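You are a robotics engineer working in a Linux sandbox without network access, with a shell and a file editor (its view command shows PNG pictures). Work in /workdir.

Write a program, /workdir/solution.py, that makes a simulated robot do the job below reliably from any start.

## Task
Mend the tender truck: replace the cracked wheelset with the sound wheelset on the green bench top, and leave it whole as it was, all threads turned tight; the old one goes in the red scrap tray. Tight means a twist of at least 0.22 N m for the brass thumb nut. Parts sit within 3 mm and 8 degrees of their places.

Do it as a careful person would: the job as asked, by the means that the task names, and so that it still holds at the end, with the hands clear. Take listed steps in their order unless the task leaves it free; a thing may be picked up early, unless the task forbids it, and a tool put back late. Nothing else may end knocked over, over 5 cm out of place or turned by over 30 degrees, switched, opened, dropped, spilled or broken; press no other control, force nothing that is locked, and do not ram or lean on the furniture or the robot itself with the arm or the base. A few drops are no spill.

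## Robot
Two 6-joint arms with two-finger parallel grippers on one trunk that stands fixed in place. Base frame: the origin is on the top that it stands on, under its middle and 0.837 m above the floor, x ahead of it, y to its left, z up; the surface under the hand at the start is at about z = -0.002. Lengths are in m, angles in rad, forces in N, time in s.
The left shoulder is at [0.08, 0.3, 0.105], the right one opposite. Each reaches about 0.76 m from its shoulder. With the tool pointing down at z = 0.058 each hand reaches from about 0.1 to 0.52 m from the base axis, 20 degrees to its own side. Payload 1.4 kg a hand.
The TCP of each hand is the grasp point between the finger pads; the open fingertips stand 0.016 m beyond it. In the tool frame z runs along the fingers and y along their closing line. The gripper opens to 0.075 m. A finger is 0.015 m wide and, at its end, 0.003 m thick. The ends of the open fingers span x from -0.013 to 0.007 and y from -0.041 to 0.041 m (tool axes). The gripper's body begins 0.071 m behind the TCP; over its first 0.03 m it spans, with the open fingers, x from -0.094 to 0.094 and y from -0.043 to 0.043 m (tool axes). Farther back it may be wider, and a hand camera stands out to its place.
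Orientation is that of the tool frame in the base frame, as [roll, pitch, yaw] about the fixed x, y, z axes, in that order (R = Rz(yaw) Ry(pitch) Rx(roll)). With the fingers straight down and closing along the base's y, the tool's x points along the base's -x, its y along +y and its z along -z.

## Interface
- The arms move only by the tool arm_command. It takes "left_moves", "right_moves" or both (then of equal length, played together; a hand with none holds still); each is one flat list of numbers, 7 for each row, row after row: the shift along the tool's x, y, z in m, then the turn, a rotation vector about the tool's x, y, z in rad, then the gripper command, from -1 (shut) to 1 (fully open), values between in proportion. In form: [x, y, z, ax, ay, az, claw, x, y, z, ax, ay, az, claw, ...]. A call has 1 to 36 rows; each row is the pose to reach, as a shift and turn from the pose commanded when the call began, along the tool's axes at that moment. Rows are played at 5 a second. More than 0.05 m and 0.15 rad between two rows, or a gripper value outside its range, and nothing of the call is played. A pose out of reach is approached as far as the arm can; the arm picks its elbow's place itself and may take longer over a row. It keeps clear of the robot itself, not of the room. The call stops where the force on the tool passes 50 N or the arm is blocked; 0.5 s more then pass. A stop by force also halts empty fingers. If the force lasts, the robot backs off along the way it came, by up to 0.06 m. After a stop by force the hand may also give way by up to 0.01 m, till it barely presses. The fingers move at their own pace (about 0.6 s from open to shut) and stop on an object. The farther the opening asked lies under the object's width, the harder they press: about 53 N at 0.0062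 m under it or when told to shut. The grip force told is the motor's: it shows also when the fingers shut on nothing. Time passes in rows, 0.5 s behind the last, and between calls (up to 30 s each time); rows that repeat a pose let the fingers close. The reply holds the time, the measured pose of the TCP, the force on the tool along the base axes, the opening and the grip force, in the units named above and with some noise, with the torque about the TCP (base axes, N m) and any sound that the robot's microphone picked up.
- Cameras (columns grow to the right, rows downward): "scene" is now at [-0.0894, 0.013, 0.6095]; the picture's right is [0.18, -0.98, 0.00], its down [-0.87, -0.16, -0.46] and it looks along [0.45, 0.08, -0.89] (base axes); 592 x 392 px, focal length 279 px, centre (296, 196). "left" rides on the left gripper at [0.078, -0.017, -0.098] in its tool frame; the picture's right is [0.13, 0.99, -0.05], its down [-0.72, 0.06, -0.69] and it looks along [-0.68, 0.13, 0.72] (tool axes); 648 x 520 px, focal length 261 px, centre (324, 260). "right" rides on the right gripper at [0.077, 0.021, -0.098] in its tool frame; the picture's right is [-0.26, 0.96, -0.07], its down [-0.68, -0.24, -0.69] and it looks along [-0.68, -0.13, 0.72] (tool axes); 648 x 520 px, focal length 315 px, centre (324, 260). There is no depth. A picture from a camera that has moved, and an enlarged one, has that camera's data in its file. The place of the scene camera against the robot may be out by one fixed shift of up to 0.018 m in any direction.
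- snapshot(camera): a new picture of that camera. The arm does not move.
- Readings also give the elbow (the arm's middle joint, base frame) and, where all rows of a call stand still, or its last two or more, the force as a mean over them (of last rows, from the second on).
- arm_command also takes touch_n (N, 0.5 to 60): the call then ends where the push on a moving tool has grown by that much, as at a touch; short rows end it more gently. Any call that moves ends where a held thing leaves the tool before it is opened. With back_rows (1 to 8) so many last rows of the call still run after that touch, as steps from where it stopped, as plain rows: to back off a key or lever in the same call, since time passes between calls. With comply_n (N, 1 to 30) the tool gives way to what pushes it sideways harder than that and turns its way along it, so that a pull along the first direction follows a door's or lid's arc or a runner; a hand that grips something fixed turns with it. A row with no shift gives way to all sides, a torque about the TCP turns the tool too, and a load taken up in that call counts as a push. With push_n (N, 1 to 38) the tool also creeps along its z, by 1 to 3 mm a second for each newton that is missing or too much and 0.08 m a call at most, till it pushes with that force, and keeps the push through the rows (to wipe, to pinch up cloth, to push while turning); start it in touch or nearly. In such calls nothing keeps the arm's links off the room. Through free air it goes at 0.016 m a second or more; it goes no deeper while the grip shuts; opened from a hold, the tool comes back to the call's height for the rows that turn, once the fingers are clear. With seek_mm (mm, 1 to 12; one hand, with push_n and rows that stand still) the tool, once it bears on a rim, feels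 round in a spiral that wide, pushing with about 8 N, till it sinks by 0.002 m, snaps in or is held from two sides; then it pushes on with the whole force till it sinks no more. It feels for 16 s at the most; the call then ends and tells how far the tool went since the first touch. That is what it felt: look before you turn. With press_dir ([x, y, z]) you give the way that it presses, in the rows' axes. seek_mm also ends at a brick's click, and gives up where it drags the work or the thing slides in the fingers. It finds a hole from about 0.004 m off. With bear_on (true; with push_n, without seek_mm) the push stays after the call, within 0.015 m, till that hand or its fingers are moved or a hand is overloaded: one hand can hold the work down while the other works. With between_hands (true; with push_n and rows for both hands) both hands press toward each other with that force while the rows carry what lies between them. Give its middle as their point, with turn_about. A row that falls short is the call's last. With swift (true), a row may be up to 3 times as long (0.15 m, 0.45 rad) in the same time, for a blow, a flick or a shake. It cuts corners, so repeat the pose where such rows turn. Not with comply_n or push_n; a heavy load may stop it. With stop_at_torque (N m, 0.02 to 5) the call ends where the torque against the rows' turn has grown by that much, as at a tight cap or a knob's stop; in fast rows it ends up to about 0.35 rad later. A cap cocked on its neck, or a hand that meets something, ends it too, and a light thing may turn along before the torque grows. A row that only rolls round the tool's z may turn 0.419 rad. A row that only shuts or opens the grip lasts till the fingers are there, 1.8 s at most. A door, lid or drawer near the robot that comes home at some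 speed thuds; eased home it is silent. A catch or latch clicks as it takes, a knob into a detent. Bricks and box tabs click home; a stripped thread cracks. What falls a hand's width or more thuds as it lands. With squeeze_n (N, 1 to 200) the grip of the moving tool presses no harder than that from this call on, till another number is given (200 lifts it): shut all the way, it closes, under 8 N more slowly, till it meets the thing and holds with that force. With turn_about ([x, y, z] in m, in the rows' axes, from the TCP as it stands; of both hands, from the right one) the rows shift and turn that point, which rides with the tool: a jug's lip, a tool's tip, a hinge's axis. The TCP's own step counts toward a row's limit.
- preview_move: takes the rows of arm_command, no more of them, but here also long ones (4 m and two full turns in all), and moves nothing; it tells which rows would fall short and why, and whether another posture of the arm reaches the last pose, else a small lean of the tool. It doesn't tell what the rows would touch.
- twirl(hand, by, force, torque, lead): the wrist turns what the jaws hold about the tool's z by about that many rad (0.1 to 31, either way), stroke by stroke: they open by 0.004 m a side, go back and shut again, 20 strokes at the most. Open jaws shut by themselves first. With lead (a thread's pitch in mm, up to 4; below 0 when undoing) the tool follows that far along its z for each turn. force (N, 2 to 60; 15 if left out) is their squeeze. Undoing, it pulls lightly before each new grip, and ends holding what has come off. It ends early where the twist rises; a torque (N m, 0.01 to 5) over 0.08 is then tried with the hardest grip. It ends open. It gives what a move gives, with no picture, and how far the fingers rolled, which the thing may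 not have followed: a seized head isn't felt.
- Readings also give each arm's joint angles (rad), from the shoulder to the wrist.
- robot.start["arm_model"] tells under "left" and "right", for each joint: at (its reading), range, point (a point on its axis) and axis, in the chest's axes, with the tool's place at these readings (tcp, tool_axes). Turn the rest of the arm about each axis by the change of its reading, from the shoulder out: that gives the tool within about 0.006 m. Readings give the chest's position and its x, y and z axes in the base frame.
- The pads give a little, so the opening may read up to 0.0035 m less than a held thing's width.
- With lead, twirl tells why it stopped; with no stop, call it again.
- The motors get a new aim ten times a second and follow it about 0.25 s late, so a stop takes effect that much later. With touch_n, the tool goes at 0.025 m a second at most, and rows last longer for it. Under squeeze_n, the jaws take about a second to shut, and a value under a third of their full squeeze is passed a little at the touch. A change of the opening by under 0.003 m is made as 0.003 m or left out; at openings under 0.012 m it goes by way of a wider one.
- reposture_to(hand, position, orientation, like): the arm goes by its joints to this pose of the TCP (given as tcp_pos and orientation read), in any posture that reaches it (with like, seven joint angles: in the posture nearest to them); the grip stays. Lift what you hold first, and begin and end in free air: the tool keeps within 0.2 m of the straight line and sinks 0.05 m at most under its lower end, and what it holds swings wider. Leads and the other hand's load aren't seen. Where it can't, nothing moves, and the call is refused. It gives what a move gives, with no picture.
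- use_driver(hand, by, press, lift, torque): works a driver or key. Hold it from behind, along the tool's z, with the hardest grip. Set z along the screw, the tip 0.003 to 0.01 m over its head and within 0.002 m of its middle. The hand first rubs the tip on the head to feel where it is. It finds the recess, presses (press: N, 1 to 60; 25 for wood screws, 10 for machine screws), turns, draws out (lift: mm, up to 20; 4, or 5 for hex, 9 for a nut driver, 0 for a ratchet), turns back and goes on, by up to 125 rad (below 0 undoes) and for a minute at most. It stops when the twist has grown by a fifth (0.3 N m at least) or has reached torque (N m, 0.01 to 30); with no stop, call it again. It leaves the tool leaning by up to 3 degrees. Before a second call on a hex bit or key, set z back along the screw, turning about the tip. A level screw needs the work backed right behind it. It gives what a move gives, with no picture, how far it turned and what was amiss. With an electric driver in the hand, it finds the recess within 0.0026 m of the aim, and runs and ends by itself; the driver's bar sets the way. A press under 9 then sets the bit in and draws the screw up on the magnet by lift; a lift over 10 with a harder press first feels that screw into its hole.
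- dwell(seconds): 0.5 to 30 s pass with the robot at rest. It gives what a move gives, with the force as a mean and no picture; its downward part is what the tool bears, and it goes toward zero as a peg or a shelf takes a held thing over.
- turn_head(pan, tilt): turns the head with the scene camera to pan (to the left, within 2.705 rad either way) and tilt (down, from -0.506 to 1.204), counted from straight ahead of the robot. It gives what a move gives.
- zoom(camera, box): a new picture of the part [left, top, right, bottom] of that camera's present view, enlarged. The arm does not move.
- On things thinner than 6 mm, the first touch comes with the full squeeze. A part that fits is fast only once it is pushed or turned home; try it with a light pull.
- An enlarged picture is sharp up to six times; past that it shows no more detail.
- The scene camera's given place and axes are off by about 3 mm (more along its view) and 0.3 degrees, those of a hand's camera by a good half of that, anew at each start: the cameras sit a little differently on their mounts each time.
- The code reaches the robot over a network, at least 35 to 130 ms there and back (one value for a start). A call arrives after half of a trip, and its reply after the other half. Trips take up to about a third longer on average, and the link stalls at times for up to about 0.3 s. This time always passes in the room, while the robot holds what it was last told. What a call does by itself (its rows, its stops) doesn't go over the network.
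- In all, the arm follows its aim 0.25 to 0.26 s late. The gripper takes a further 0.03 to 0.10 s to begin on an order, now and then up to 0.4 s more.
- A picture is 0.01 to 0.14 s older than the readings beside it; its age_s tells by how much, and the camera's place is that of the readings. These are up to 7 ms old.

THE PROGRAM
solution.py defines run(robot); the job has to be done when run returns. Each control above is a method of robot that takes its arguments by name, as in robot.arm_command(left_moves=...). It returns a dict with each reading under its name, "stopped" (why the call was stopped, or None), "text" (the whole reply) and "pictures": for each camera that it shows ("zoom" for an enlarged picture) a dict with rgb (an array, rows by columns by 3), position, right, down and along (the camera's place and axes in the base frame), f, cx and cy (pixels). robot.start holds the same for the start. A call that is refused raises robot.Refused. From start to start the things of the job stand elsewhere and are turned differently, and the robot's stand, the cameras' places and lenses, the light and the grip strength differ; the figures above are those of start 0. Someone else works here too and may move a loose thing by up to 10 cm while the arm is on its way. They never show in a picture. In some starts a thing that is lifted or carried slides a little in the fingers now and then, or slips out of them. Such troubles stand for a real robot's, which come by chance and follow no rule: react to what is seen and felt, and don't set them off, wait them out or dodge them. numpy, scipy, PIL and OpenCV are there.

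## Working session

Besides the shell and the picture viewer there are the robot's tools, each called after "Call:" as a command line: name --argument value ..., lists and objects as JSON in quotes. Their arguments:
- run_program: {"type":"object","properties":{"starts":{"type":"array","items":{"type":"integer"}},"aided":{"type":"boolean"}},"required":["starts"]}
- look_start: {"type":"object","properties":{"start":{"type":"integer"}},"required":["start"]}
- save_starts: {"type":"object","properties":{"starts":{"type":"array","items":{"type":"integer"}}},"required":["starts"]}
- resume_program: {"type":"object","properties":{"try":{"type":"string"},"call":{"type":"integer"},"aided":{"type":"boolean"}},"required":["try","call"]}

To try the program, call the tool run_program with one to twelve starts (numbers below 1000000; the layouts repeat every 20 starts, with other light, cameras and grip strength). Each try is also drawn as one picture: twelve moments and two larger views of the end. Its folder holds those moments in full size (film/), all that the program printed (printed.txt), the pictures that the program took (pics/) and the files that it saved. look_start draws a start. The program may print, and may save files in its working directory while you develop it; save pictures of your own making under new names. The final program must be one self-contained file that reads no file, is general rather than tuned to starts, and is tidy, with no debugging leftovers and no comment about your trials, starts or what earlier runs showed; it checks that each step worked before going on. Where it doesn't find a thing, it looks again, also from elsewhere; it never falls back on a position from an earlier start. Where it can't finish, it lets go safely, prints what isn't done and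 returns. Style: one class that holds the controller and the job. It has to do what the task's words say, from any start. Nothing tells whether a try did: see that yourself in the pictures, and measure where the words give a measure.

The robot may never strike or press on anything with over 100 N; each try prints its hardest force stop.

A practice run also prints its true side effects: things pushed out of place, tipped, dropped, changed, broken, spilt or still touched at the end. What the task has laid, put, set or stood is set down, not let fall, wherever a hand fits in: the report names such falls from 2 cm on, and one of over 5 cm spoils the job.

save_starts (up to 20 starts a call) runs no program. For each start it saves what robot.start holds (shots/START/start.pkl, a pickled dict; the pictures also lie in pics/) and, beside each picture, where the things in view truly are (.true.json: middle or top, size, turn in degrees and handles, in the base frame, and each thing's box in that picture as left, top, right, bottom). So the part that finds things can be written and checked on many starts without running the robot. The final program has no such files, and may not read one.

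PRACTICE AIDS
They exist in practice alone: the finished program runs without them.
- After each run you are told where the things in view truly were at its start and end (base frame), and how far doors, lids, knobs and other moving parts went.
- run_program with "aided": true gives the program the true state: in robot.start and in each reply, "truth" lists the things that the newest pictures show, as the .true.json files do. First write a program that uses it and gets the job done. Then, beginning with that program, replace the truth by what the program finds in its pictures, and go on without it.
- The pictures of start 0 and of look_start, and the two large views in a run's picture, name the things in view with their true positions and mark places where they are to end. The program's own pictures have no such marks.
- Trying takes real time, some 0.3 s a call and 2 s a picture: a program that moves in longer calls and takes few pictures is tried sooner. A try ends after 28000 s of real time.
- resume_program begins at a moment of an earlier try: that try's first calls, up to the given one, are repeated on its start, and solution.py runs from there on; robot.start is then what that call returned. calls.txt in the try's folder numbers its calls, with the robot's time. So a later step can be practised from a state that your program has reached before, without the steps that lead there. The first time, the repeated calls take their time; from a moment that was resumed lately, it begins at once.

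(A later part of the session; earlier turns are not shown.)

```bash
cd /workdir/dev && ls && cat dbg.py && cat x9.py xa.py xb.py && cat build.py
```

```text
a.png
b.sh
base0.py
base1.py
bench.pkl
bench.py
bench_make.py
build.py
cal.py
cal1.pkl
cal1.py
cal2.pkl
cal2.py
cal3.pkl
cal3.py
cal4.pkl
cal4.py
dbg.py
e1.py
e2.py
e3.py
e4.py
e5.py
ed.py
fin0.py
fin1.py
kin.py
m0.png
m12.png
m18.png
m6.png
mont.py
o.sh
p1_geom.py
p1_more.py
p1_old.py
p1_shapes.py
p2_find.py
p2_vision.py
p3_motion.py
p4_job.py
p5_nut.py
pp.py
replay.py
sl.py
sm.py
sol.py
t1.py
t10.py
t11.py
t12.py
t13.py
t14.py
t2.py
t3.py
t4.py
t5.py
t6.py
t7.py
t8.py
t9.py
table.py
x1.py
x2.py
x3.py
x4.py
x5.py
x6.py
x7.py
x8.py
x9.py
xa.py
xb.py
import sys, pickle, time, traceback, builtins
OUT=open('out.txt','w',buffering=1)
def log(*a): OUT.write(' '.join(map(str,a))+'\n')
def print(*a):
    if not str(a[0]).startswith('Looking'):builtins.print(*a)
    if type(sys.exc_info()[1]) in(KeyError,IndexError):log(traceback.format_exc());raise SystemError
    if str(a[0]).startswith(('Looking','Stopped')):log('TROUBLE',*a)
def mm(v): return np.round(np.asarray(v)*1e3,1).tolist()
def dg(v): return np.round(np.asarray(v)/DEG,1).tolist()
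class Spy:
    def __init__(s,r):
        s.r=r;s.start=r.start;s.Refused=r.Refused;s.n=0;s.m=None;s.tape=[('start',{},s.strip(r.start))];s.truth=r.start.get('truth');s.npic=0
    def strip(s,r): return {**r,'pictures':{c:{k:v for k,v in p.items() if k!='rgb'} for c,p in r.get('pictures',{}).items()}}
    def __getattr__(s,name):
        def f(**k):
            s.n+=1
            try: r=getattr(s.r,name)(**k)
            except s.Refused as e: log(s.n,name,'REFUSED',e);raise
            s.tape.append((name,k,s.strip(r)))
            if r.get('truth'):s.truth=r['truth']
            if r.get('pictures'): s.npic+=1
            h=k.get('hand') or ('left' if 'left_moves' in k else 'right' if 'right_moves' in k else None)
            if h and h+'_tcp_pos' in r:
                extra=[l for l in r['text'].split('\n') if not l.startswith(('left_','right_','chest','head','time','left joints allow','right joints allow'))]
                mv=k.get(h+'_moves');o={a:(np.round(b,3).tolist()) for a,b in k.items() if 'moves' not in a and a!='hand'}
                want=''
                if mv and s.m: want='n%d aim%s'%(len(mv)//7,mm(carry(s.m.arms[h].aim,mv[-7:-4])))
                log(s.n,'%.0fs'%r['time'],name[:5],h[0],want,o or '','at',mm(r[h+'_tcp_pos']),'F',r[h+'_ft_force'],'Tz',r[h+'_ft_torque'][2],'gap',mm(r[h+'_finger_gap']),r[h+'_gripper_force'],'q',np.round(r[h+'_joint angles'][4:7:2],2).tolist(),r['stopped'] or '',extra or '')
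            return r
        return f
class Dbg(TruckMender):
    DRAW=True;quiet=False
    def hunt(s,n,v,*a):
        s.quiet=True;q,p=super().hunt(n,v,*a);s.quiet=False
        if p is not None:
            b=s.belief();s.place(n,p,None,doubt(0,0));log('   hunt@%d'%s.robot.n,v.camera,n,'%.2f'%q,mm(p[:3,3]),dg(np.arccos(p[2,2])))
            if s.DRAW:cv2.imwrite('f%03d_h.jpg'%s.robot.n,s.draw(v,[n]),[1,85])
            s.adopt(b)
        return q,p
    def fit(s,views,names):
        q=super().fit(views,names)
        if s.quiet:return q
        log('   fit@%d'%s.robot.n,'+'.join(v.camera for v in views),' '.join('%s=%.2f'%x for x in q.items()),'s=%.4f'%s.scale)
        if s.DRAW:
            for i,v in enumerate(views): cv2.imwrite('f%03d_%d%s.jpg'%(s.robot.n,i,v.camera[0]),s.draw(v,names),[1,85])
        return q
    def draw(s,v,names,z=1.2):
        o=s.outline(v,names);im=cv2.resize(v.picture['rgb'][...,::-1],None,fx=z,fy=z,interpolation=cv2.INTER_CUBIC)
        if len(o.points)>1:
            for u,n,a in zip(o.pixels,o.normals,nearest_edges(v.image,o.pixels,o.normals,1)[2]):
                t=n[::-1]*[1,-1]*1.2
                p,q=[tuple(np.round(((u+k*t+.5)*z-.5)*16).astype(int).tolist()) for k in(-1,1)]
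                cv2.line(im,p,q,(255,255,0) if a>0.4 else (255,0,255),1,cv2.LINE_AA,4)
        return im
    def tell(s,*names):
        key={'nut':'thumb nut','keeper':'keeper plate','cracked':'cracked wheelset','spare':'sound wheelset','sound':'sound wheelset','truck':'walnut tender truck'}
        for n in names:
            p=s.spot(n,(0,0,{'nut':7.5,'keeper':4.5,'truck':-14.5}.get(n,0)))[:3,3]
            c=[t for t in s.robot.truth or [] if key[n] in t['name'] and 'centre' in t]
            R=s.relative(n,'truck');line=['   ',n,'in truck',mm(R[:3,3]),dg(turn_of(R))]
            if c:
                t=min(c,key=lambda t:np.linalg.norm(t['centre']-p));line+=['| true',t['centre'],t['yaw'],t['tilt'],'err',mm(p-t['centre'])]
                if n=='truck':line+=['scale %.4f true %.4f'%(s.scale,t['size'][0]/.176),'bench',mm(s.bench_height()),[t['foot_top_z'][0] for t in s.robot.truth if 'leaflet' in t['name']][:1]]
            log(*line)
    def rel(s,n,h):
        R=s.relative(n,h);log('   ',n,'in',h,mm(R[:3,3]),dg(turn_of(R@pose(turn=(0,np.pi,0)))),'hand err',mm((s.world(h)-s.arms[h].read)[:3,3]),dg(turn_of(s.world(h)@inverse(s.arms[h].read))))
    def watch(s,h,n,w=None):
        try: super().watch(h,n,w)
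        finally: s.rel(n,h);s.tell(n)
    def plan(s,n,w):
        t=time.process_time();k=s.robot.n;p=super().plan(n,w)
        if not p:return log('PLAN none',n)
        G=s.world(p.where)@p.place
        log('PLAN',n,p.where,p.hand,'tips',mm(carry(p.grip,(0,0,FINGERTIP))),'head',dg(heading_of(p.grip,1)-np.pi/2),'tilt',dg(np.arccos(-p.grip[2,2])),'goal',mm(G[:3,3]),dg(heading_of(G)),'%.1fs'%(time.process_time()-t),s.robot.n-k);return p
    def prepare(s):
        super().prepare();s.view('scene');s.tell('truck','spare');s.save()
    def undo_nut(s):
        log('STEP undo');super().undo_nut();s.save()
    def move(s,n,w):
        log('STEP',n,w);super().move(n,w);s.save()
    def tighten_nut(s):
        log('STEP tighten');super().tighten_nut();s.tell('spare','sound','keeper');s.save()
    def regain(s,n):
        s.save();super().regain(n);log('REGAINED',s.frames[n].parent);s.tell(n)
    def save(s):
        pickle.dump({k:v for k,v in vars(s).items() if k!='robot'},open('state%d.pkl'%s.robot.n,'wb'));log('   SAVED',s.robot.n)
def upgrade(m):
    for h,a in m.arms.items():
        if not hasattr(a,'error'):a.error=(m.world(h)-a.read)[:3,3]
    for k in('bare_room','tall','first_sight'):
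        v=getattr(m,k,None)
        if v is not None and len(v)==280:setattr(m,k,np.concatenate([v[:40][::-1],v]))
RESUME=None
def run(robot):
    spy=Spy(robot);t=time.time()
    try:
        if RESUME:
            m=Dbg.__new__(Dbg);vars(m).update(pickle.load(open('/workdir/runs/%s/state%d.pkl'%RESUME,'rb')));m.robot=spy;spy.n=RESUME[1]
            upgrade(m)
            for n,f in m.frames.items():
                if n in SHAPES:f.shape=SHAPES[n]
        else: m=Dbg(spy)
        spy.m=m;trial(m)
    except Exception: log(traceback.format_exc());print('EXC',traceback.format_exc().split('\n')[-2])
    log('real %.0f s'%(time.time()-t));pickle.dump(spy.tape,open('tape.pkl','wb'))
RESUME=('018_start21',293)
def trial(m):
    first=[1]
    def step():
        if first:first.pop();raise LookupError('resume')
        m.move('keeper','truck')
    m.persist('keeper',step);m.withdraw();m.view('scene');m.tell('keeper')
def trial(m): m.mend()
def trial(m):
    rng=np.random.default_rng(int(abs(m.robot.start['left_tcp_pos'][2]*1e4+m.lenses['scene']['f']*100)))
    P={'keeper':.65,'nut':rng.choice([0,.5]),'cracked':rng.choice([0,0,.5]),'spare':rng.choice([0,0,.5])};st={'on':False}
    def travel(s,h,t):
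        st['on']=bool(s.held(h)) and s.setbacks<4 and rng.random()<P[s.held(h)[0]]
        TruckMender.travel(s,h,t)
    def command(s,h,rows,**k):
        if not st['on']:return TruckMender.command(s,h,rows,**k)
        st['on']=False;rows=rows[:rng.integers(1,len(rows)+1)];a=rows[-1][0];c=claw_for(s.reading[h+'_finger_gap']+.008);log('DROP',s.held(h),mm(a[:3,3]))
        TruckMender.command(s,h,rows+[(a,c)]*3+[(a,-1)]*4)
        raise LookupError('injected')
    Dbg.travel=travel;Dbg.command=command
    m.mend()
import sys,os
os.chdir('/workdir/dev')
r=lambda f:open(f).read() if os.path.exists(f) else ''
s=r('p1_geom.py').replace('#SHAPES\n',r('p1_shapes.py'))+r('p1_more.py')+r('p2_vision.py')+r('p2_find.py')+r('p3_motion.py')+r('p4_job.py')+r('p5_nut.py')
open('sol.py','w').write(s)
for f in sys.argv[1:]: s+='\n\n'+r(f)
open('../solution.py','w').write(s)
```

```bash
cd /workdir/dev && cat p1_geom.py p1_shapes.py p1_more.py p2_vision.py
```

```text
"""Mend the tender truck: swap its cracked wheelset for the sound one.

The parts are tracked by fitting edge models to the cameras' pictures. One Kalman filter holds
their poses, their common size, and the errors of the arms' readings and of the camera mounts.
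"""
from contextlib import suppress
from itertools import product
from operator import itemgetter
from types import SimpleNamespace

import cv2
import numpy as np
from scipy.spatial import ConvexHull, cKDTree
from scipy.spatial.transform import Rotation

MM = 1e-3
DEG = np.pi / 180
UP = np.array([0.0, 0.0, 1.0])
HANDS = ("left", "right")
SIDES = (-1, 1)
FINGERTIP = 0.016
DEAD_BANDS = np.array([3.5, 8, -12, 11, 5, 5]) * 1e-3
STROKE = 2.4
JAW_ROOM = 0.014
LOW_THINGS = 0.036
TILTS = (0, 8, 16, 24, 36, -8, -16, -24, -36)
CELL = 0.0025
BENCH_GRID = np.stack(np.meshgrid(np.arange(-0.1, 0.699, CELL), np.arange(-0.6, 0.6, CELL), 0,
                                  indexing="ij"), axis=-1)[:, :, 0]


# ---------------------------------------------------------------- poses (4 x 4 matrices)

def pose(shift=(0, 0, 0), turn=(0, 0, 0)):
    """The pose with this origin and this rotation vector or matrix."""
    result = np.eye(4)
    result[:3, :3] = turn if np.ndim(turn) == 2 else cv2.Rodrigues(np.array(turn, float))[0]
    result[:3, 3] = shift
    return result


def inverse(frame):
    return pose(-frame[:3, :3].T @ frame[:3, 3], frame[:3, :3].T)


def carry(frame, points):
    return np.asarray(points) @ frame[:3, :3].T + frame[:3, 3]


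def turn_of(frame):
    return Rotation.from_matrix(frame[:3, :3]).as_rotvec()


def angle_between(first, second):
    return np.linalg.norm(turn_of(first @ inverse(second)))


def differ(first, second, shift, turn):
    """Whether two poses are more than so many millimetres or degrees apart."""
    return np.linalg.norm((first - second)[:3, 3]) > shift * MM or angle_between(first, second) > turn * DEG


def doubt(shift, turn):
    """Six standard deviations, from millimetres and degrees (one for all axes, or three)."""
    return np.r_[np.ones(3) * shift * MM, np.ones(3) * turn * DEG] + 1e-6


def raised(frame, height):
    return pose(height * UP) @ frame


def backed(tool, distance):
    return tool @ pose(-distance * UP)


def between(start, end, share):
    turn = pose(turn=share * turn_of(end @ inverse(start))) @ start
    return pose(start[:3, 3] + share * (end - start)[:3, 3], turn[:3, :3])


def grip_pose(tips, heading, tilt=0.0):
    """The tool pose with the fingertips at a point, facing a heading and tilted forward."""
    return backed(pose(tips, heading * UP) @ pose(turn=(0, np.pi - tilt, 0)), FINGERTIP)


def heading_of(frame, axis=0):
    return np.arctan2(frame[1, axis], frame[0, axis])


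def unit(vectors):
    return vectors / np.maximum(np.linalg.norm(vectors, axis=-1, keepdims=True), 1e-12)


# ---------------------------------------------------------------- shapes (convex solids, in mm)

def solid(corners=None, edges=(), drum=None):
    """A convex solid: its bounding planes, its edge samples and, if round, its axis and radius."""
    planes = [] if corners is None else [np.unique(ConvexHull(corners).equations.round(6), axis=0)]
    return SimpleNamespace(planes=planes, edges=np.vstack([np.zeros((0, 6)), *edges]),
                           drums=[drum] if drum else [])


def union(*solids):
    return SimpleNamespace(planes=[p for s in solids for p in s.planes],
                           edges=np.vstack([s.edges for s in solids]),
                           drums=[d for s in solids for d in s.drums])


def line(start, end):
    """Samples of a straight edge: each row is a point and the step to the next one."""
    start, end = np.asarray(start, float), np.asarray(end, float)
    count = 1 + int(np.linalg.norm(end - start) / np.pi)
    step = (end - start) / count
    points = start + np.outer(np.arange(count) + 0.5, step)
    return np.hstack([points, np.tile(step, (count, 1))])


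def spokes(axis, radius, count):
    first = unit(np.cross(axis, [0.6, 0.7, 0.3]))
    second = np.cross(unit(axis), first)
    angle = np.arange(count)[:, None] * 2 * np.pi / count
    return radius * (np.cos(angle) * first + np.sin(angle) * second)


def circle(middle, radius, axis=UP):
    rim = spokes(axis, radius, max(14, int(2 * radius)))
    return np.hstack([rim + middle, np.cross(unit(axis), rim) * 2 * np.pi / len(rim)])


def loop(corners):
    return [line(a, b) for a, b in zip(corners, np.roll(corners, 1, 0))]


def prism(polygon, axis, low, high):
    below, above = (np.insert(np.array(polygon, float), axis, level, 1) for level in (low, high))
    return solid(np.vstack([below, above]), [*loop(below), *loop(above), *map(line, below, above)])


def box(x0, x1, y0, y1, z0, z1):
    return prism([(x0, y0), (x1, y0), (x1, y1), (x0, y1)], 2, z0, z1)


def cylinder(start, end, radius):
    start, end = np.asarray(start, float), np.asarray(end, float)
    rim = spokes(end - start, radius, 20)
    return solid(np.vstack([start + rim, end + rim]),
                 [circle(middle, radius, end - start) for middle in (start, end)],
                 (start, end, radius))


def bare(shape):
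    """The shape without its edges: it only hides what lies behind it."""
    return SimpleNamespace(planes=shape.planes, edges=shape.edges[:0], drums=[])


def slab(x0, x1, y0, y1, z0, z1):
    """A box of which only the top face stands out."""
    top = loop([(x0, y0, z1), (x1, y0, z1), (x1, y1, z1), (x0, y1, z1)])
    return union(bare(box(x0, x1, y0, y1, z0, z1)), solid(edges=top))


def peg(x, radius, tip_radius, height):
    return union(cylinder((x, 0, 0), (x, 0, height - 1.8), radius),
                 solid(edges=[circle((x, 0, height), tip_radius)]))


def edges_seen_from(shape, eye):
    """The sharp edges of a shape and the outlines of its round solids."""
    edges = [shape.edges]
    for start, end, radius in shape.drums:
        axis = unit(end - start)
        out = eye - start - axis * ((eye - start) @ axis)
        cosine = radius / max(np.linalg.norm(out), 1e-9)
        if cosine < 1:
            for side in (-1, 1):
                spoke = cosine * unit(out) + side * np.sqrt(1 - cosine**2) * np.cross(axis, unit(out))
                edges.append(line(start + radius * spoke, end + radius * spoke))
    return np.vstack(edges)


def hidden_by(shape, points, eye, margin):
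    """Which points the shape, grown by the margin, hides from the eye."""
    hidden = np.zeros(len(points), bool)
    for planes in shape.planes:
        depth = points @ planes[:, :3].T + planes[:, 3] - margin
        rate = (eye - points) @ planes[:, :3].T
        crossing = -depth / np.where(np.abs(rate) < 1e-9, 1e-9, rate)
        enter = np.where(rate <= -1e-9, crossing, 0).max(1).clip(0)
        hidden |= enter < np.where(rate > -1e-9, crossing, 1).min(1).clip(None, 1)
    return hidden


#SHAPES

# ---------------------------------------------------------------- pictures

def camera_pose(picture):
    axes = np.c_[picture["right"], picture["down"], picture["along"]]
    return pose(picture["position"], Rotation.from_matrix(axes).as_matrix())


def project(picture, points):
    """Pixel indices of points that are given in the camera's axes."""
    centre = np.array([picture["cx"], picture["cy"]]) - 0.5
    return centre + picture["f"] * points[..., :2] / np.maximum(points[..., 2:], 1e-3)


def rays_through(picture, pixels):
    """The points, one metre ahead in the camera's axes, that these pixels show."""
    return np.insert((pixels - project(picture, UP)) / picture["f"], 2, 1, axis=-1)


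def edge_peaks(image, pixels, normals, reach):
    """Offsets and strengths of the colour steps along each normal."""
    offsets = np.arange(-reach - 2, reach + 3)
    grid = pixels[:, None] + offsets[:, None] * normals[:, None]
    along = (normals[:, ::-1] * [-1, 1])[:, None]
    profile = sum(cv2.remap(image, (grid + k * along).astype(np.float32), None, cv2.INTER_CUBIC,
                            borderMode=cv2.BORDER_REPLICATE) for k in (-1.2, 0, 1.2)) / 3
    slope = np.linalg.norm(profile[:, 2:] - profile[:, :-2], axis=2) / 2
    before, here, after = slope[:, :-2], slope[:, 1:-1], slope[:, 2:]
    peak = (here > before) & (here >= after)
    peak &= here > 0.35 * cv2.dilate(slope, np.ones((1, 7), np.uint8))[:, 1:-1]
    fraction = 0.5 * (after - before) / np.maximum(2 * here - before - after, 1e-6)
    return offsets[2:-2] + np.where(peak, fraction, 0), peak * here


def nearest_edges(image, pixels, normals, tolerance):
    """For each sample: the offset of its edge, the trust in it, and whether it is a close hit."""
    offsets, slopes = edge_peaks(image, pixels, normals, int(3 * tolerance + 1))
    trust = np.clip((slopes - 3) / 12, 0, 1) / (1 + (offsets / tolerance) ** 2) ** 2
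    hit = np.clip((slopes - 2.5) / 4, 0, 1) * np.exp(-0.5 * (offsets / 0.9) ** 2)
    best = np.arange(len(pixels)), trust.argmax(1)
    return offsets[best], trust[best], hit.max(1)


def unrivalled(pixels, normals, lengths, offsets):
    """Which of the found steps lie nearer to their own sample than to a parallel edge."""
    found = pixels + offsets[:, None] * normals
    rivals = cKDTree(pixels).query(found, k=list(range(1, min(6, len(pixels)) + 1)))[1]
    apart = found[:, None] - pixels[rivals]
    across = np.abs((apart * normals[rivals]).sum(2))
    beside = np.linalg.norm(apart, axis=2) < 0.6 * lengths[rivals] + across
    parallel = np.abs((normals[:, None] * normals[rivals]).sum(2)) > 0.9
    return ~(beside & parallel & (across < np.abs(offsets)[:, None] - 0.3)).any(1)


def edge_maps(image, mask=True):
    """For each of eight directions, how far each pixel is from an edge that faces that way."""
    smooth = cv2.GaussianBlur(image, (0, 0), 0.8)
    gx, gy = (cv2.Sobel(smooth, cv2.CV_32F, *order) for order in ((1, 0), (0, 1)))
    edges = cv2.Canny(gx.astype(np.int16), gy.astype(np.int16), 22, 48, L2gradient=True) > 0
    facing = np.arctan2(2 * (gx * gy).sum(2), (gx * gx - gy * gy).sum(2))
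    maps = []
    for k in range(8):
        alike = edges & mask & (np.cos(facing - k * np.pi / 4) > np.cos(40 * DEG))
        maps.append(cv2.distanceTransform((~alike).astype(np.uint8), cv2.DIST_L2, 3))
    return np.minimum(maps, 200)


def edge_support(maps, pixels, normals, weights, spread):
    """How well each of many placings of the same samples lies on edges."""
    direction = np.round(np.arctan2(normals[:, 1], normals[:, 0]) * 8 / np.pi).astype(int) % 8
    height, width = maps.shape[1:]
    column, row = np.moveaxis(np.int32(pixels + 0.5), -1, 0)
    inside = (column >= 0) & (column < width) & (row >= 0) & (row < height)
    distances = maps.take((direction * height + row) * width + column, mode="clip")
    return np.where(inside, np.exp(-0.5 * (distances / spread) ** 2), 0.25) @ weights / weights.sum()
# The kit's proportions; its true size is measured. The origin of the truck is the
# foot of the stud, with x along the truck. A wheelset's axle lies along its y.
KEEPER_LENGTH, KEEPER_WIDTH, KEEPER_THICKNESS = 140, 46, 9
NUT_HEIGHT, NUT_WIDTH, COLLAR_HEIGHT = 15, 26, 3
STUD_HEIGHT, DOWEL_HEIGHT = 19.4, 6.6
PITCH = 1
AXLE_X, AXLE_Z = 54, -5.4
FLANGE_RADIUS, WHEEL_INSIDE, WHEEL_OUTSIDE = 24.8, 28.9, 42
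JIG_DEPTH = 55.5
WHEELSETS = ("cracked", "sound", "spare")
ASSEMBLY = ("truck", "nut", "keeper", "cracked", "sound")

WHEELSET = union(
    cylinder((0, -WHEEL_INSIDE, 0), (0, WHEEL_INSIDE, 0), 3),
    *[cylinder((0, side * inner, 0), (0, side * outer, 0), radius) for side in SIDES
      for inner, outer, radius in ((WHEEL_INSIDE, 31.9, FLANGE_RADIUS), (31.9, WHEEL_OUTSIDE, 22),
                                   (WHEEL_OUTSIDE, 43.9, 4.9))])
SHAPES = {
    "jig": union(
        box(-114.7, 114.7, -49.8, 49.8, 0, 7.3),
        *[box(end * 88.7, end * 99.7, -25.7, 25.7, 7.3, 19.1) for end in SIDES],
        *[box(end * 70.2, end * 87.8, side * 25.7, side * 36.7, 7.3, 17.1)
          for end in SIDES for side in SIDES]),
    "truck": union(
        box(-88, 88, -25, 25, -48.2, -40),
        slab(-26, 26, -17, 17, -40, 0),
        *[slab(-48.8, 48.8, side * 17, side * 25, -9, 0) for side in SIDES],
        *[slab(end * 59.2, end * 71, side * 17, side * 25, -9, 0) for end in SIDES for side in SIDES],
        *[bare(prism([(-87, -40), (87, -40), (75, -9), (-75, -9)], 1, side * 17, side * 25))
          for side in SIDES],
        *[solid(edges=loop([(-20, y, -32), (20, y, -32), (20, y, -10), (-20, y, -10)]))
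          for y in (-25, 25)],
        peg(0, 3, 2, STUD_HEIGHT), peg(-20, 2.5, 1.4, DOWEL_HEIGHT), peg(20, 2.5, 1.4, DOWEL_HEIGHT)),
    "keeper": union(
        box(-KEEPER_LENGTH / 2, KEEPER_LENGTH / 2, -KEEPER_WIDTH / 2, KEEPER_WIDTH / 2, 0, KEEPER_THICKNESS),
        solid(edges=[circle((x, 0, z), radius) for z in (0, KEEPER_THICKNESS)
                     for x, radius in ((-20, 2.75), (0, 3.3), (20, 2.75))])),
    "nut": union(cylinder(COLLAR_HEIGHT * UP, NUT_HEIGHT * UP, NUT_WIDTH / 2),
                 cylinder((0, 0, 0), COLLAR_HEIGHT * UP, 7),
                 solid(edges=[circle((0, 0, z), 2.9) for z in (0, NUT_HEIGHT)])),
    **dict.fromkeys(WHEELSETS, WHEELSET),
}

# The robot's own parts: the plates that its arms stand on, and its grippers.
PLATES = solid(edges=[line((xa, side * ya, 0), (xb, side * yb, 0)) for side in SIDES
                      for xa, ya, xb, yb in ((102.5, 190, 102.5, 260), (17, 408.6, 70, 408.6),
                                             (16, 190, 16, 408), (17, 189.3, 102, 189.3))])


def gripper_shape(gap):
    """The gripper in the tool frame; its edges are the fingers' outline in the hand's camera."""
    tip = [(6, 0, 16), (-6, 0, 16), (6, 3, 16), (-6, 3, 16),
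           (7, 0, -15), (-30, 0, -15), (7, 8, -15), (-30, 8, -15)]
    shank = [*tip[4:], (7, 0, -55), (7, 25, -55), (-60, 0, -55), (-60, 20, -55)]
    slide = [(x, y, z) for x in (-92, 7) for y in (0, 25) for z in (-55, -78)]
    outline = [((5, 0, 15.5), (-4, 0, 15.5)), ((-9.3, 0, 12), (-32.9, 0, -20)),
               ((6.5, 3.1, 10), (6.5, 7.5, -14)), ((6.5, 9.5, -18), (6.5, 22.8, -50))]
    out = np.array([0, gap / MM / 2, 0])
    fingers = []
    for side in SIDES:
        fingers += [solid((piece + out) * [1, side, 1]) for piece in (tip, shank, slide)]
        fingers.append(solid(edges=[line(*(ends + out) * [1, side, 1]) for ends in outline]))
    reach = max(45, out[1] + 26)
    return union(*fingers, bare(box(-92, 2, -reach, reach, -100, -69)))


def gripper_underside(gap):
    """Points of the fingers' slides and of the camera that come near to what lies below."""
    slides = [(x, y, -55) for x in np.linspace(-94, 7, 9) for y in np.linspace(-1, 1, 9) * (gap / MM / 2 + 26)]
    camera = [(x, y, -80) for x in (60, 80, 105) for y in (-40, -20, 0, 20, 40)]
    return np.array(slides + camera) * MM


def finger_points(gap):
    """Points of the fingers' tips, with the room that they sweep in closing, and of their backs."""
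    tips = [(x, y, z) for x, z in ((6, 16), (0, 16), (-6, 16), (-12, 8)) for y in (-4, 3)]
< truncated lines 345-530 >
...f.arms[hand] = SimpleNamespace(chain=chain, mount=mount, read=read, aim=read, claw=1.0,
                                              trim=np.zeros(3), error=pose())
            self.place(hand, read, None, doubt(6, 2.5))
            self.place(hand + " camera", mount, hand, doubt(1.8, 0.17))
            self.place(hand + " arm", pose(), None, doubt(0, 0))

    # ------------------------------------------------------------ the belief

    def place(self, name, frame, parent, deviation, shape=None):
        """Put a thing at a pose in its parent's frame, forgetting what was known of it."""
        if name in self.frames:
            slot = self.frames[name].slot
        else:
            slot = slice(len(self.cov), len(self.cov) + 6)
            self.cov = np.pad(self.cov, (0, 6))
        self.frames[name] = SimpleNamespace(pose=frame, parent=parent, slot=slot,
                                            shape=SHAPES.get(name, shape))
        self.cov[slot] = self.cov[:, slot] = 0
        self.loosen(name, deviation)

    def loosen(self, name, deviation):
        slot = self.frames[name].slot
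        self.cov[slot, slot] += np.diag(deviation**2)

    def seat(self, name, play=1):
        """Take a thing to be in its seat."""
        parent = "jig" if name == "truck" else "truck"
        self.place(name, pose(np.multiply(self.seats[name], MM)), parent, play * SEAT_PLAY[name])

    def unsettle(self, name, play):
        """Allow for a thing having shifted a little since it was last seen."""
        frame = self.frames[name]
        if frame.parent in ("jig", "truck"):
            self.seat(name, play)
        elif name in HANDLING:
            loose = FOUND_PLAY if frame.parent is None else HANDLING[name].play
            self.place(name, frame.pose, frame.parent, play * (HELD_PLAY if frame.parent in HANDS else loose))

    def resting(self, name, turn):
        """The pose of a part that is turned by this matrix and has its lowest point at height zero."""
        return pose(-(SHAPES[name].edges[:, :3] @ turn[2]).min() * self.size(name) * UP, turn)

    def relative(self, name, parent):
        frame = inverse(self.world(parent)) @ self.world(name)
        return pose(frame[:3, 3] * MM / self.size(parent), frame[:3, :3])

    def size(self, name):
        """Metres for each unit of a thing's shape."""
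        return MM * self.scale if name in SHAPES else MM

    def lineage(self, name):
        return [] if name is None else [name] + self.lineage(self.frames[name].parent)

    def world(self, name):
        if name is None:
            return pose()
        frame = self.frames[name]
        shift = frame.pose[:3, 3] * self.size(frame.parent) / MM
        return self.world(frame.parent) @ pose(shift, frame.pose[:3, :3])

    def spot(self, name, point=(0, 0, 0), turn=(0, 0, 0)):
        """The pose in the base frame of a place on a thing."""
        return self.world(name) @ pose(np.multiply(point, self.size(name)), turn)

    def rim_points(self, name):
        return carry(self.world(name), SHAPES[name].edges[:, :3] * self.size(name))

    def things(self, but=None):
        """The known things of the job that no hand holds."""
        return [name for name, frame in self.frames.items()
                if name in SHAPES and name != but and frame.parent not in HANDS]

    def held(self, hand):
        return [name for name, frame in self.frames.items() if name in SHAPES and frame.parent == hand]

    def covered(self, points, but, margin):
        """Which points lie in or under a known thing that is grown by the margin."""
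        under = np.zeros(len(points), bool)
        for name in self.things(but):
            local = carry(inverse(self.world(name)), [*points, points[0] + 10 * UP]) / self.size(name)
            under |= hidden_by(SHAPES[name], local[:-1], local[-1], margin)
        return under

    def belief(self):
        frames = {name: SimpleNamespace(**vars(frame)) for name, frame in self.frames.items()}
        return SimpleNamespace(frames=frames, scale=self.scale, cov=self.cov.copy())

    def adopt(self, belief, change=None):
        """Take up a belief, altered by a change of the filter's state."""
        change = np.zeros(len(belief.cov)) if change is None else change
        self.scale, self.cov = belief.scale * np.exp(change[0]), belief.cov.copy()
        self.frames = {name: SimpleNamespace(**vars(f)) for name, f in belief.frames.items()}
        for frame in self.frames.values():
            shift, turn = change[frame.slot].reshape(2, 3)
            frame.pose = pose(frame.pose[:3, 3] + shift, (pose(turn=turn) @ frame.pose)[:3, :3])

    def read_pose(self, hand):
        turn = Rotation.from_euler("xyz", self.reading[hand + "_orientation"])
        return pose(self.reading[hand + "_tcp_pos"], turn.as_matrix())

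    def follow(self, hand, read):
        """Move the believed hand along with its reading; the reading's error drifts on the way."""
        arm, frame = self.arms[hand], self.frames[hand]
        shift, turn = read[:3, 3] - arm.read[:3, 3], read @ inverse(arm.read)
        frame.pose = pose(frame.pose[:3, 3] + shift, (turn @ frame.pose)[:3, :3])
        far, angle = np.linalg.norm(shift), np.linalg.norm(turn_of(turn))
        lean = np.linalg.norm(read[:3, 2] - arm.read[:3, 2])
        play = min(1, 0.15 + 200 * far + 30 * angle)
        self.loosen(hand, doubt(0.7 * play + 20 * far + 2 * angle + 5 * lean,
                                0.2 * play + 4 * far + 0.3 * angle + 1.5 * lean))
        arm.read = read

    # ------------------------------------------------------------ seeing

    def view(self, camera, middle=None, width=None):
        """Take a picture; with a point and a width in metres, an enlarged one of that place."""
        eye = camera + " camera"
        window = None
        if middle is not None:
            window = zoom_box(self.lenses[camera], carry(inverse(self.world(eye)), middle), width)
        if window:
            picture = self.robot.zoom(camera=camera, box=window)["pictures"]["zoom"]
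        else:
            picture = self.robot.snapshot(camera=camera)["pictures"][camera]
        if camera in HANDS:
            self.follow(camera, camera_pose(picture) @ inverse(self.arms[camera].mount))
        for hand, arm in self.arms.items():
            self.frames[hand].shape = gripper_shape(self.reading[hand + "_finger_gap"])
            self.frames[hand + " arm"].shape = arm_shape(arm, self.reading[hand + "_joint angles"])
        return SimpleNamespace(camera=camera, eye=eye, picture=picture,
                               image=np.float32(picture["rgb"] * self.gains[camera]))

    def balance(self, view):
        """Take the colour cast out of a camera's pictures, by the robot's own grey parts."""
        pixels = np.argwhere(view.picture["rgb"].max(2) < 250)[::37, ::-1]
        own = self.hidden(view, carry(self.world(view.eye), rays_through(view.picture, pixels)))
        greys = cv2.blur(view.picture["rgb"], (5, 5))[pixels[own, 1], pixels[own, 0]] + 4.0
        self.gains[view.camera] = np.median(greys.mean(1, keepdims=True) / greys, axis=0)

    def outline(self, view, names, alone=False):
        """The edge samples of these things that the view should show, with the rest or alone."""
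        camera = self.world(view.eye)
        points, steps, owners = [], [], []
        for name in names:
            frame, size = self.world(name), self.size(name)
            eye = carry(inverse(frame), camera[:3, 3]) / size
            edges = edges_seen_from(self.frames[name].shape, eye) * size
            points.append(carry(frame, edges[:, :3]))
            steps.append(edges[:, 3:] @ frame[:3, :3].T)
            owners += [name] * len(edges)
        points, steps = np.vstack(points), np.vstack(steps)
        local = carry(inverse(camera), points)
        pixels = project(view.picture, local)
        tangents = project(view.picture, local + steps @ camera[:3, :3]) - pixels
        lengths = np.linalg.norm(tangents, axis=1)
        limits = np.array(view.image.shape[1::-1]) - 5
        shown = np.flatnonzero((local[:, 2] > 0.02) & (lengths > 0.2)
                               & ((pixels > 4) & (pixels < limits)).all(1))
        owners = np.array(owners)
        shown = shown[~self.hidden(view, points[shown], owners[shown], names if alone else None)]
        return SimpleNamespace(points=points[shown], local=local[shown], pixels=pixels[shown],
                               normals=unit(tangents[shown])[:, ::-1] * [1, -1],
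                               lengths=lengths[shown], weights=np.minimum(lengths[shown] / 5, 1),
                               owners=owners[shown])

    def hidden(self, view, points, owners=None, names=None):
        """Which points lie behind the known things and the robot's parts, or behind those named."""
        eye = self.world(view.eye)[:3, 3]
        hidden = np.zeros(len(points), bool)
        for name in names or self.frames:
            frame = self.frames[name]
            if frame.shape and name != view.camera + " arm":
                back, size = inverse(self.world(name)), self.size(name)
                margin = -0.2 if name in SHAPES else 1.5 if name == view.camera else 4
                rows = ~hidden & ((owners != name) | (name not in HANDS))
                hidden[rows] = hidden_by(frame.shape, carry(back, points[rows]) / size,
                                         carry(back, eye) / size, margin)
        return hidden

    def jacobian(self, view, samples):
        """How the samples' pixels move with the filter's state: samples by 2 by state."""
        local = samples.local
        slope = np.concatenate([np.tile(np.eye(2), (len(local), 1, 1)),
                                -(local[:, :2] / local[:, 2:])[..., None]], axis=2)
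        slope = slope * (view.picture["f"] / local[:, 2:, None]) @ self.world(view.eye)[:3, :3].T
        result = np.zeros((len(local), 2, len(self.cov)))
        movers = [(view.eye, slice(None), -1)]
        movers += [(name, samples.owners == name, 1) for name in set(samples.owners)]
        for mover, rows, sign in movers:
            for name in self.lineage(mover):
                frame = self.frames[name]
                axes = sign * self.world(frame.parent)[:3, :3]
                lever = (samples.points[rows] - self.world(name)[:3, 3])[:, None]
                result[rows, :, frame.slot] += np.concatenate(
                    [slope[rows] @ axes, np.cross(lever, slope[rows]) @ axes], axis=2)
                if name in SHAPES:
                    result[rows, :, 0] = (slope[rows] * lever).sum(2)
        return result

    def search(self, view, names, cov):
        """The change of state, within this uncertainty, that best lays the things on edges."""
        samples = self.outline(view, names)
        if len(samples.points) < 12:
            return np.zeros(len(cov))
        some = self.random.permutation(len(samples.points))[:400]
        pixels, normals, weights = samples.pixels[some], samples.normals[some], samples.weights[some]
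        root = matrix_root(cov)
        motion = self.jacobian(view, samples)[some] @ root
        across = np.einsum("ni,nij->nj", normals, motion)
        modes = np.linalg.svd(across, full_matrices=False)[2][:12].T
        motion, across = np.float32(motion @ modes), across @ modes
        blur = np.percentile(np.linalg.norm(across, axis=1), 95)
        if blur < 1.2:
            return np.zeros(len(cov))

        def settle(guess):
            for tolerance in np.minimum((3, 2.5, 2, 1.5, 1.2), blur):
                offsets, trust, _ = nearest_edges(view.image, pixels + motion @ guess, normals, tolerance)
                weighted = across.T * trust * weights / (2 * tolerance) ** 2
                guess = guess + np.linalg.solve(weighted @ across + np.eye(len(guess)),
                                                weighted @ offsets - guess)
            hits = nearest_edges(view.image, pixels + motion @ guess, normals, 1)[2]
            return hits @ weights / weights.sum() - 0.003 * guess @ guess, tuple(guess)

        maps, sway = edge_maps(view.image), np.percentile(np.abs(across), 90, axis=0) + 1e-6
        leaders, step, spread = np.zeros((1, len(sway))), 1.2 * np.minimum(1, 4 * sway / blur), blur / 4
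        for _ in range(2 + int(1.5 * np.log2(blur))):
            spread = max(spread, 1.3)
            guesses = self.random.choice(leaders, 1000) + step * self.random.normal(size=(1000, len(sway)))
            guesses = np.vstack([leaders, guesses])
            placings = np.float32(pixels) + np.tensordot(np.float32(guesses), motion, (1, 2))
            scores = edge_support(maps, placings, normals, weights, spread) - 0.002 * (guesses**2).sum(1)
            leaders = []
            while len(leaders) < 12 and np.isfinite(scores.max()):
                leaders.append(guesses[scores.argmax()])
                scores[np.linalg.norm((guesses - leaders[-1]) * sway, axis=1) < 2.5 * spread] = -np.inf
            step, spread = np.minimum(1.2 * spread / sway, 0.5), 0.75 * spread
        return root @ modes @ max(map(settle, [np.zeros(len(sway)), *leaders[:8]]))[1]

    def fit(self, views, names):
        """Update the belief from these views; tell for each thing what share of its edges is hit."""
        prior = self.belief()
        root, cov = matrix_root(prior.cov), prior.cov
        change = np.zeros(len(cov))
        for count, newest in enumerate(views, 1):
            for width in (1, 0.4):
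                change = change + self.search(newest, names, width**2 * cov)
                self.adopt(prior, change)
            for tolerance in (2, 1.4, 1, 0.8):
                self.adopt(prior, change)
                information, pull, tally = np.eye(len(cov)), np.zeros(len(cov)), []
                for view in views[:count]:
                    samples = self.outline(view, names)
                    if len(samples.points) < 6:
                        continue
                    offsets, trust, hits = nearest_edges(view.image, samples.pixels, samples.normals, tolerance)
                    trust *= unrivalled(samples.pixels, samples.normals, samples.lengths, offsets)
                    across = np.einsum("ni,nij->nj", samples.normals, self.jacobian(view, samples))
                    weighted = (across @ root).T * trust * samples.weights / (1.6 * tolerance) ** 2
                    information += weighted @ across @ root
                    pull += weighted @ (offsets + across @ change)
                    tally.append((samples, hits))
                change = root @ np.linalg.solve(information, pull)
            cov = root @ np.linalg.solve(information, root.T)
            self.adopt(prior, change)
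        self.cov = cov
        return {name: sum((s.weights * hits) @ (s.owners == name) for s, hits in tally)
                / max(sum(s.weights @ (s.owners == name) for s, _ in tally), 10) for name in names}
```

```bash
cd /workdir/dev && cat p1_more.py; sed -n 1,40p p2_vision.py; tail -n 25 p1_shapes.py
```

```text
def zoom_box(picture, middle, width):
    """The pixel box of this width in metres round a point in the camera's axes, if it is smaller."""
    whole = np.array(picture["rgb"].shape[1::-1])
    share = max(picture["f"] * width / max(middle[2], 0.01) / whole[0], 1 / 6)
    if share > 0.9:
        return None
    corner = np.clip(project(picture, middle) - share * whole / 2, 0, (1 - share) * whole)
    return [int(value) for value in (*corner, *(corner + share * whole))]


def colour_masks(rgb):
    """Which pixels are of the green bench, of something red, and of wood or brass."""
    red, green, blue = np.moveaxis(cv2.GaussianBlur(rgb.astype(np.float32), (0, 0), 0.8) + 4, 2, 0)
    scarlet = (red > 1.8 * green) & (blue > 0.65 * green) & (red > 1.5 * blue)
    return SimpleNamespace(green=(green > 1.08 * red) & (green > 0.97 * blue) & (red < 190), red=scarlet,
                           warm=(red > 0.97 * green) & (red > 1.1 * blue))


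def room_within(mask):
    """How far each cell of the bench grid is from the mask's border, specks aside."""
    mask = cv2.morphologyEx(np.uint8(mask), cv2.MORPH_CLOSE, np.ones((5, 5), np.uint8))
    return CELL * cv2.distanceTransform(mask, cv2.DIST_L2, 3)


def grid_cells(points):
    """The indices of these points in the bench grid."""
    cells = np.round((points - BENCH_GRID[0, 0])[..., :2] / CELL).astype(int)
    return tuple(np.moveaxis(cells.clip(0, np.array(BENCH_GRID.shape[:2]) - 1), -1, 0))


def disc(radius):
    return cv2.getStructuringElement(cv2.MORPH_ELLIPSE, (1 + 2 * round(radius / CELL),) * 2)


def grown(mask, radius):
    return cv2.dilate(np.uint8(mask), disc(radius)) > 0


def density(mask, radius):
    """The share of the mask within this radius of each cell of the bench grid."""
    return cv2.filter2D(np.float32(mask), -1, np.float32(disc(radius)) / disc(radius).sum())


def stoutness(pixels):
    """One for an outline that tells a part's shape, and less for a mere strip."""
    long, short = np.linalg.svd(pixels - pixels.mean(0), compute_uv=False)
    return min(1, 4 * short / long)


def matrix_root(cov):
    values, vectors = np.linalg.eigh(cov)
    return vectors * np.sqrt(values.clip(0))


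# ---------------------------------------------------------------- the arms' joints

def joint_chain(model, chest):
    used = np.linalg.norm(model["axis"], axis=1) > 0.5
    axes = Rotation.from_matrix(np.transpose(model["tool_axes"])).as_matrix()
    return SimpleNamespace(used=used, rest=np.array(model["at"])[used],
                           limits=np.array(model["range"])[used],
                           points=np.add(model["point"], chest)[used],
                           axes=unit(np.array(model["axis"])[used]),
                           tool=pose(np.add(model["tcp"], chest), axes))


def forward(chain, angles):
    """The tool's pose and the joints' points and axes at these angles."""
    frame, points, axes = pose(), [], []
    for point, axis, angle in zip(chain.points, chain.axes, angles - chain.rest):
        points.append(carry(frame, point))
        axes.append(frame[:3, :3] @ axis)
        turn = pose(turn=axis * angle)
        turn[:3, 3] = point - turn[:3, :3] @ point
        frame = frame @ turn
    return frame @ chain.tool, np.array(points), np.array(axes)


def joint_angles(chain, target, margin=0.035):
    """The angles that reach a pose this far within the joints' limits, or None."""
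    angles = chain.rest.copy()
    out = target[:3, 3] - chain.points[0]
    bearing = np.arctan2(out[1], out[0])
    heading = np.arctan2(-target[0, 1], target[1, 1]) - bearing
    angles[0] = bearing * chain.axes[0, 2]
    angles[-1] = np.arctan2(np.sin(heading), np.cos(heading)) * chain.axes[-1, 2]
    for _ in range(15):
        angles = np.clip(angles, chain.limits[:, 0] + margin, chain.limits[:, 1] - margin)
        tool, points, axes = forward(chain, angles)
        error = np.r_[target[:3, 3] - tool[:3, 3], 0.3 * turn_of(target @ inverse(tool))]
        if np.linalg.norm(error) < 0.3 * MM:
            return angles
        rates = np.hstack([np.cross(axes, tool[:3, 3] - points), 0.3 * axes])
        step = rates @ np.linalg.solve(rates.T @ rates + 1e-5 * np.eye(6), error)
        angles = angles + step * min(1, 0.5 / np.abs(step).max())
    return None


def strain(chain, targets):
    """A rough cost of these poses for an arm; infinite where they are plainly out of its reach."""
    x, y, _ = np.moveaxis(targets[..., :3, 3] - chain.points[0], -1, 0)
    reach, off_other_arm = np.hypot(x, y), np.hypot(x, y + 2 * chain.points[0, 1])
    roll = np.abs(np.angle((targets[..., 1, 1] - 1j * targets[..., 0, 1]) / (x + 1j * y)))
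    cost = (roll / 1.5) ** 4 + ((reach - 0.31) / 0.15) ** 2
    return np.where((roll < 2.3) & (reach > 0.12) & (reach < 0.66) & (off_other_arm > 0.19), cost, np.inf)


def claw_for(gap):
    return min(gap / 0.0375 - 1, 1)


def arm_shape(arm, angles):
    """The arm's links and its camera bracket in the base frame."""
    tool, joints, _ = forward(arm.chain, np.array(angles)[arm.chain.used])
    palm, root = carry(tool, [(-0.044, 0, -0.09), (-0.02, 0, -0.125)])
    lens, back = carry(tool @ arm.mount, [(0, 0, 0.005), (0, 0, -0.035)])
    links = [(joints[1], joints[2], 45), (joints[2], joints[3], 50), (joints[3], joints[4], 50),
             (joints[5], joints[3], 50), (palm, joints[5], 34), (root, back, 12), (lens, back, 20)]
    return union(*[solid(np.vstack([end / MM + spokes(b - a, radius, 8) for end in (a, b)]))
                   for a, b, radius in links])


class TruckMender:
    """The controller and the job."""

    def __init__(self, robot):
        self.robot = robot
        self.reading = robot.start
        self.random = np.random.default_rng(0)
        self.frames = {}
        self.scale = 1.0
        self.cov = np.array([[0.06**2]])
        self.lenses = dict(robot.start["pictures"])
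        self.gains = dict.fromkeys(self.lenses, 1)
        self.arms = {}
        self.bare_room = np.zeros(BENCH_GRID.shape[:2])
        self.tall = self.first_sight = self.tray_size = None
        self.setbacks = 0
        self.seats = {"truck": (0, 0, JIG_DEPTH), "nut": (0, 0, KEEPER_THICKNESS), "keeper": (0, 0, 0),
                      "cracked": (AXLE_X, 0, AXLE_Z), "sound": (-AXLE_X, 0, AXLE_Z)}
        self.place("plates", pose(), None, doubt(0, 0), PLATES)
        self.place("bench", pose((0, 0, -4 * MM)), None, doubt((0, 0, 4), 0))
        for hand in HANDS:
            read = self.read_pose(hand)
            mount = inverse(read) @ camera_pose(self.lenses[hand])
            chain = joint_chain(robot.start["arm_model"][hand], robot.start["chest position"])
            self.arms[hand] = SimpleNamespace(chain=chain, mount=mount, read=read, aim=read, claw=1.0,
                                              trim=np.zeros(3), error=pose())
            self.place(hand, read, None, doubt(6, 2.5))
            self.place(hand + " camera", mount, hand, doubt(1.8, 0.17))
            self.place(hand + " arm", pose(), None, doubt(0, 0))

    # ------------------------------------------------------------ the belief

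    def place(self, name, frame, parent, deviation, shape=None):
        """Put a thing at a pose in its parent's frame, forgetting what was known of it."""
        if name in self.frames:
            slot = self.frames[name].slot
        else:
            slot = slice(len(self.cov), len(self.cov) + 6)
WHEELSET_HANDLING = SimpleNamespace(
    holds=[*holds([(0, -35.5, 11), (0, 35.5, 11)]),
           *holds([(0, -26, 0)], (90, 0, 0), 30), *holds([(0, 26, 0)], (-90, 0, 0), 30)],
    widths=(2 * FLANGE_RADIUS, 13, 2 * FLANGE_RADIUS), turns=(0, 180), lift=12, clear=32,
    spine=[(0, -32, 0), (0, 32, 0)], play=doubt((2, 2, 2.5), (1, 0, 3)))
HANDLING = {
    "nut": SimpleNamespace(
        holds=[*holds([(0, 0, 3.5)], step=30), *holds([(0, 0, 12)], (180, 0, 0), 30),
               *holds([(-5, 0, 9)], (0, 90, 0))],
        widths=(NUT_WIDTH, NUT_WIDTH, NUT_HEIGHT), turns=range(0, 360, 30), lift=7, clear=7,
        spine=[(0, 0, 0)], play=doubt((2, 2, 0.5), (0.3, 0.3, 0))),
    "keeper": SimpleNamespace(
        holds=[hold for x in (0, -20, 20, -40, 40) for hold in (
            *holds([(x, 0, 2)]), *holds([(x, -9, 4.5)], (90, 0, 0)), *holds([(x, 9, 4.5)], (-90, 0, 0)))],
        widths=(KEEPER_LENGTH, KEEPER_WIDTH, KEEPER_THICKNESS), turns=[0], lift=22, clear=22,
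        spine=[(-52, 0, 0), (0, 0, 0), (52, 0, 0)], play=doubt((2, 2, 0.5), (0.3, 0.3, 2))),
    **dict.fromkeys(WHEELSETS, WHEELSET_HANDLING),
}

# How far a part may be off between two looks: in the fingers, where it was found, or in its seat.
HELD_PLAY, FOUND_PLAY = doubt(1, 1.5), doubt((3, 3, 4), 3)
SEAT_PLAY = {"truck": doubt((0.5, 0.7, 0.3), (0.4, 0.1, 0.3)),
             "nut": doubt((0.2, 0.2, 0.7), (0.3, 0.3, 0)), "keeper": doubt(0.2, (0.1, 0.1, 0.5)),
             **dict.fromkeys(WHEELSETS, doubt((0.3, 2, 0.3), (0.3, 0, 0.6)))}
```

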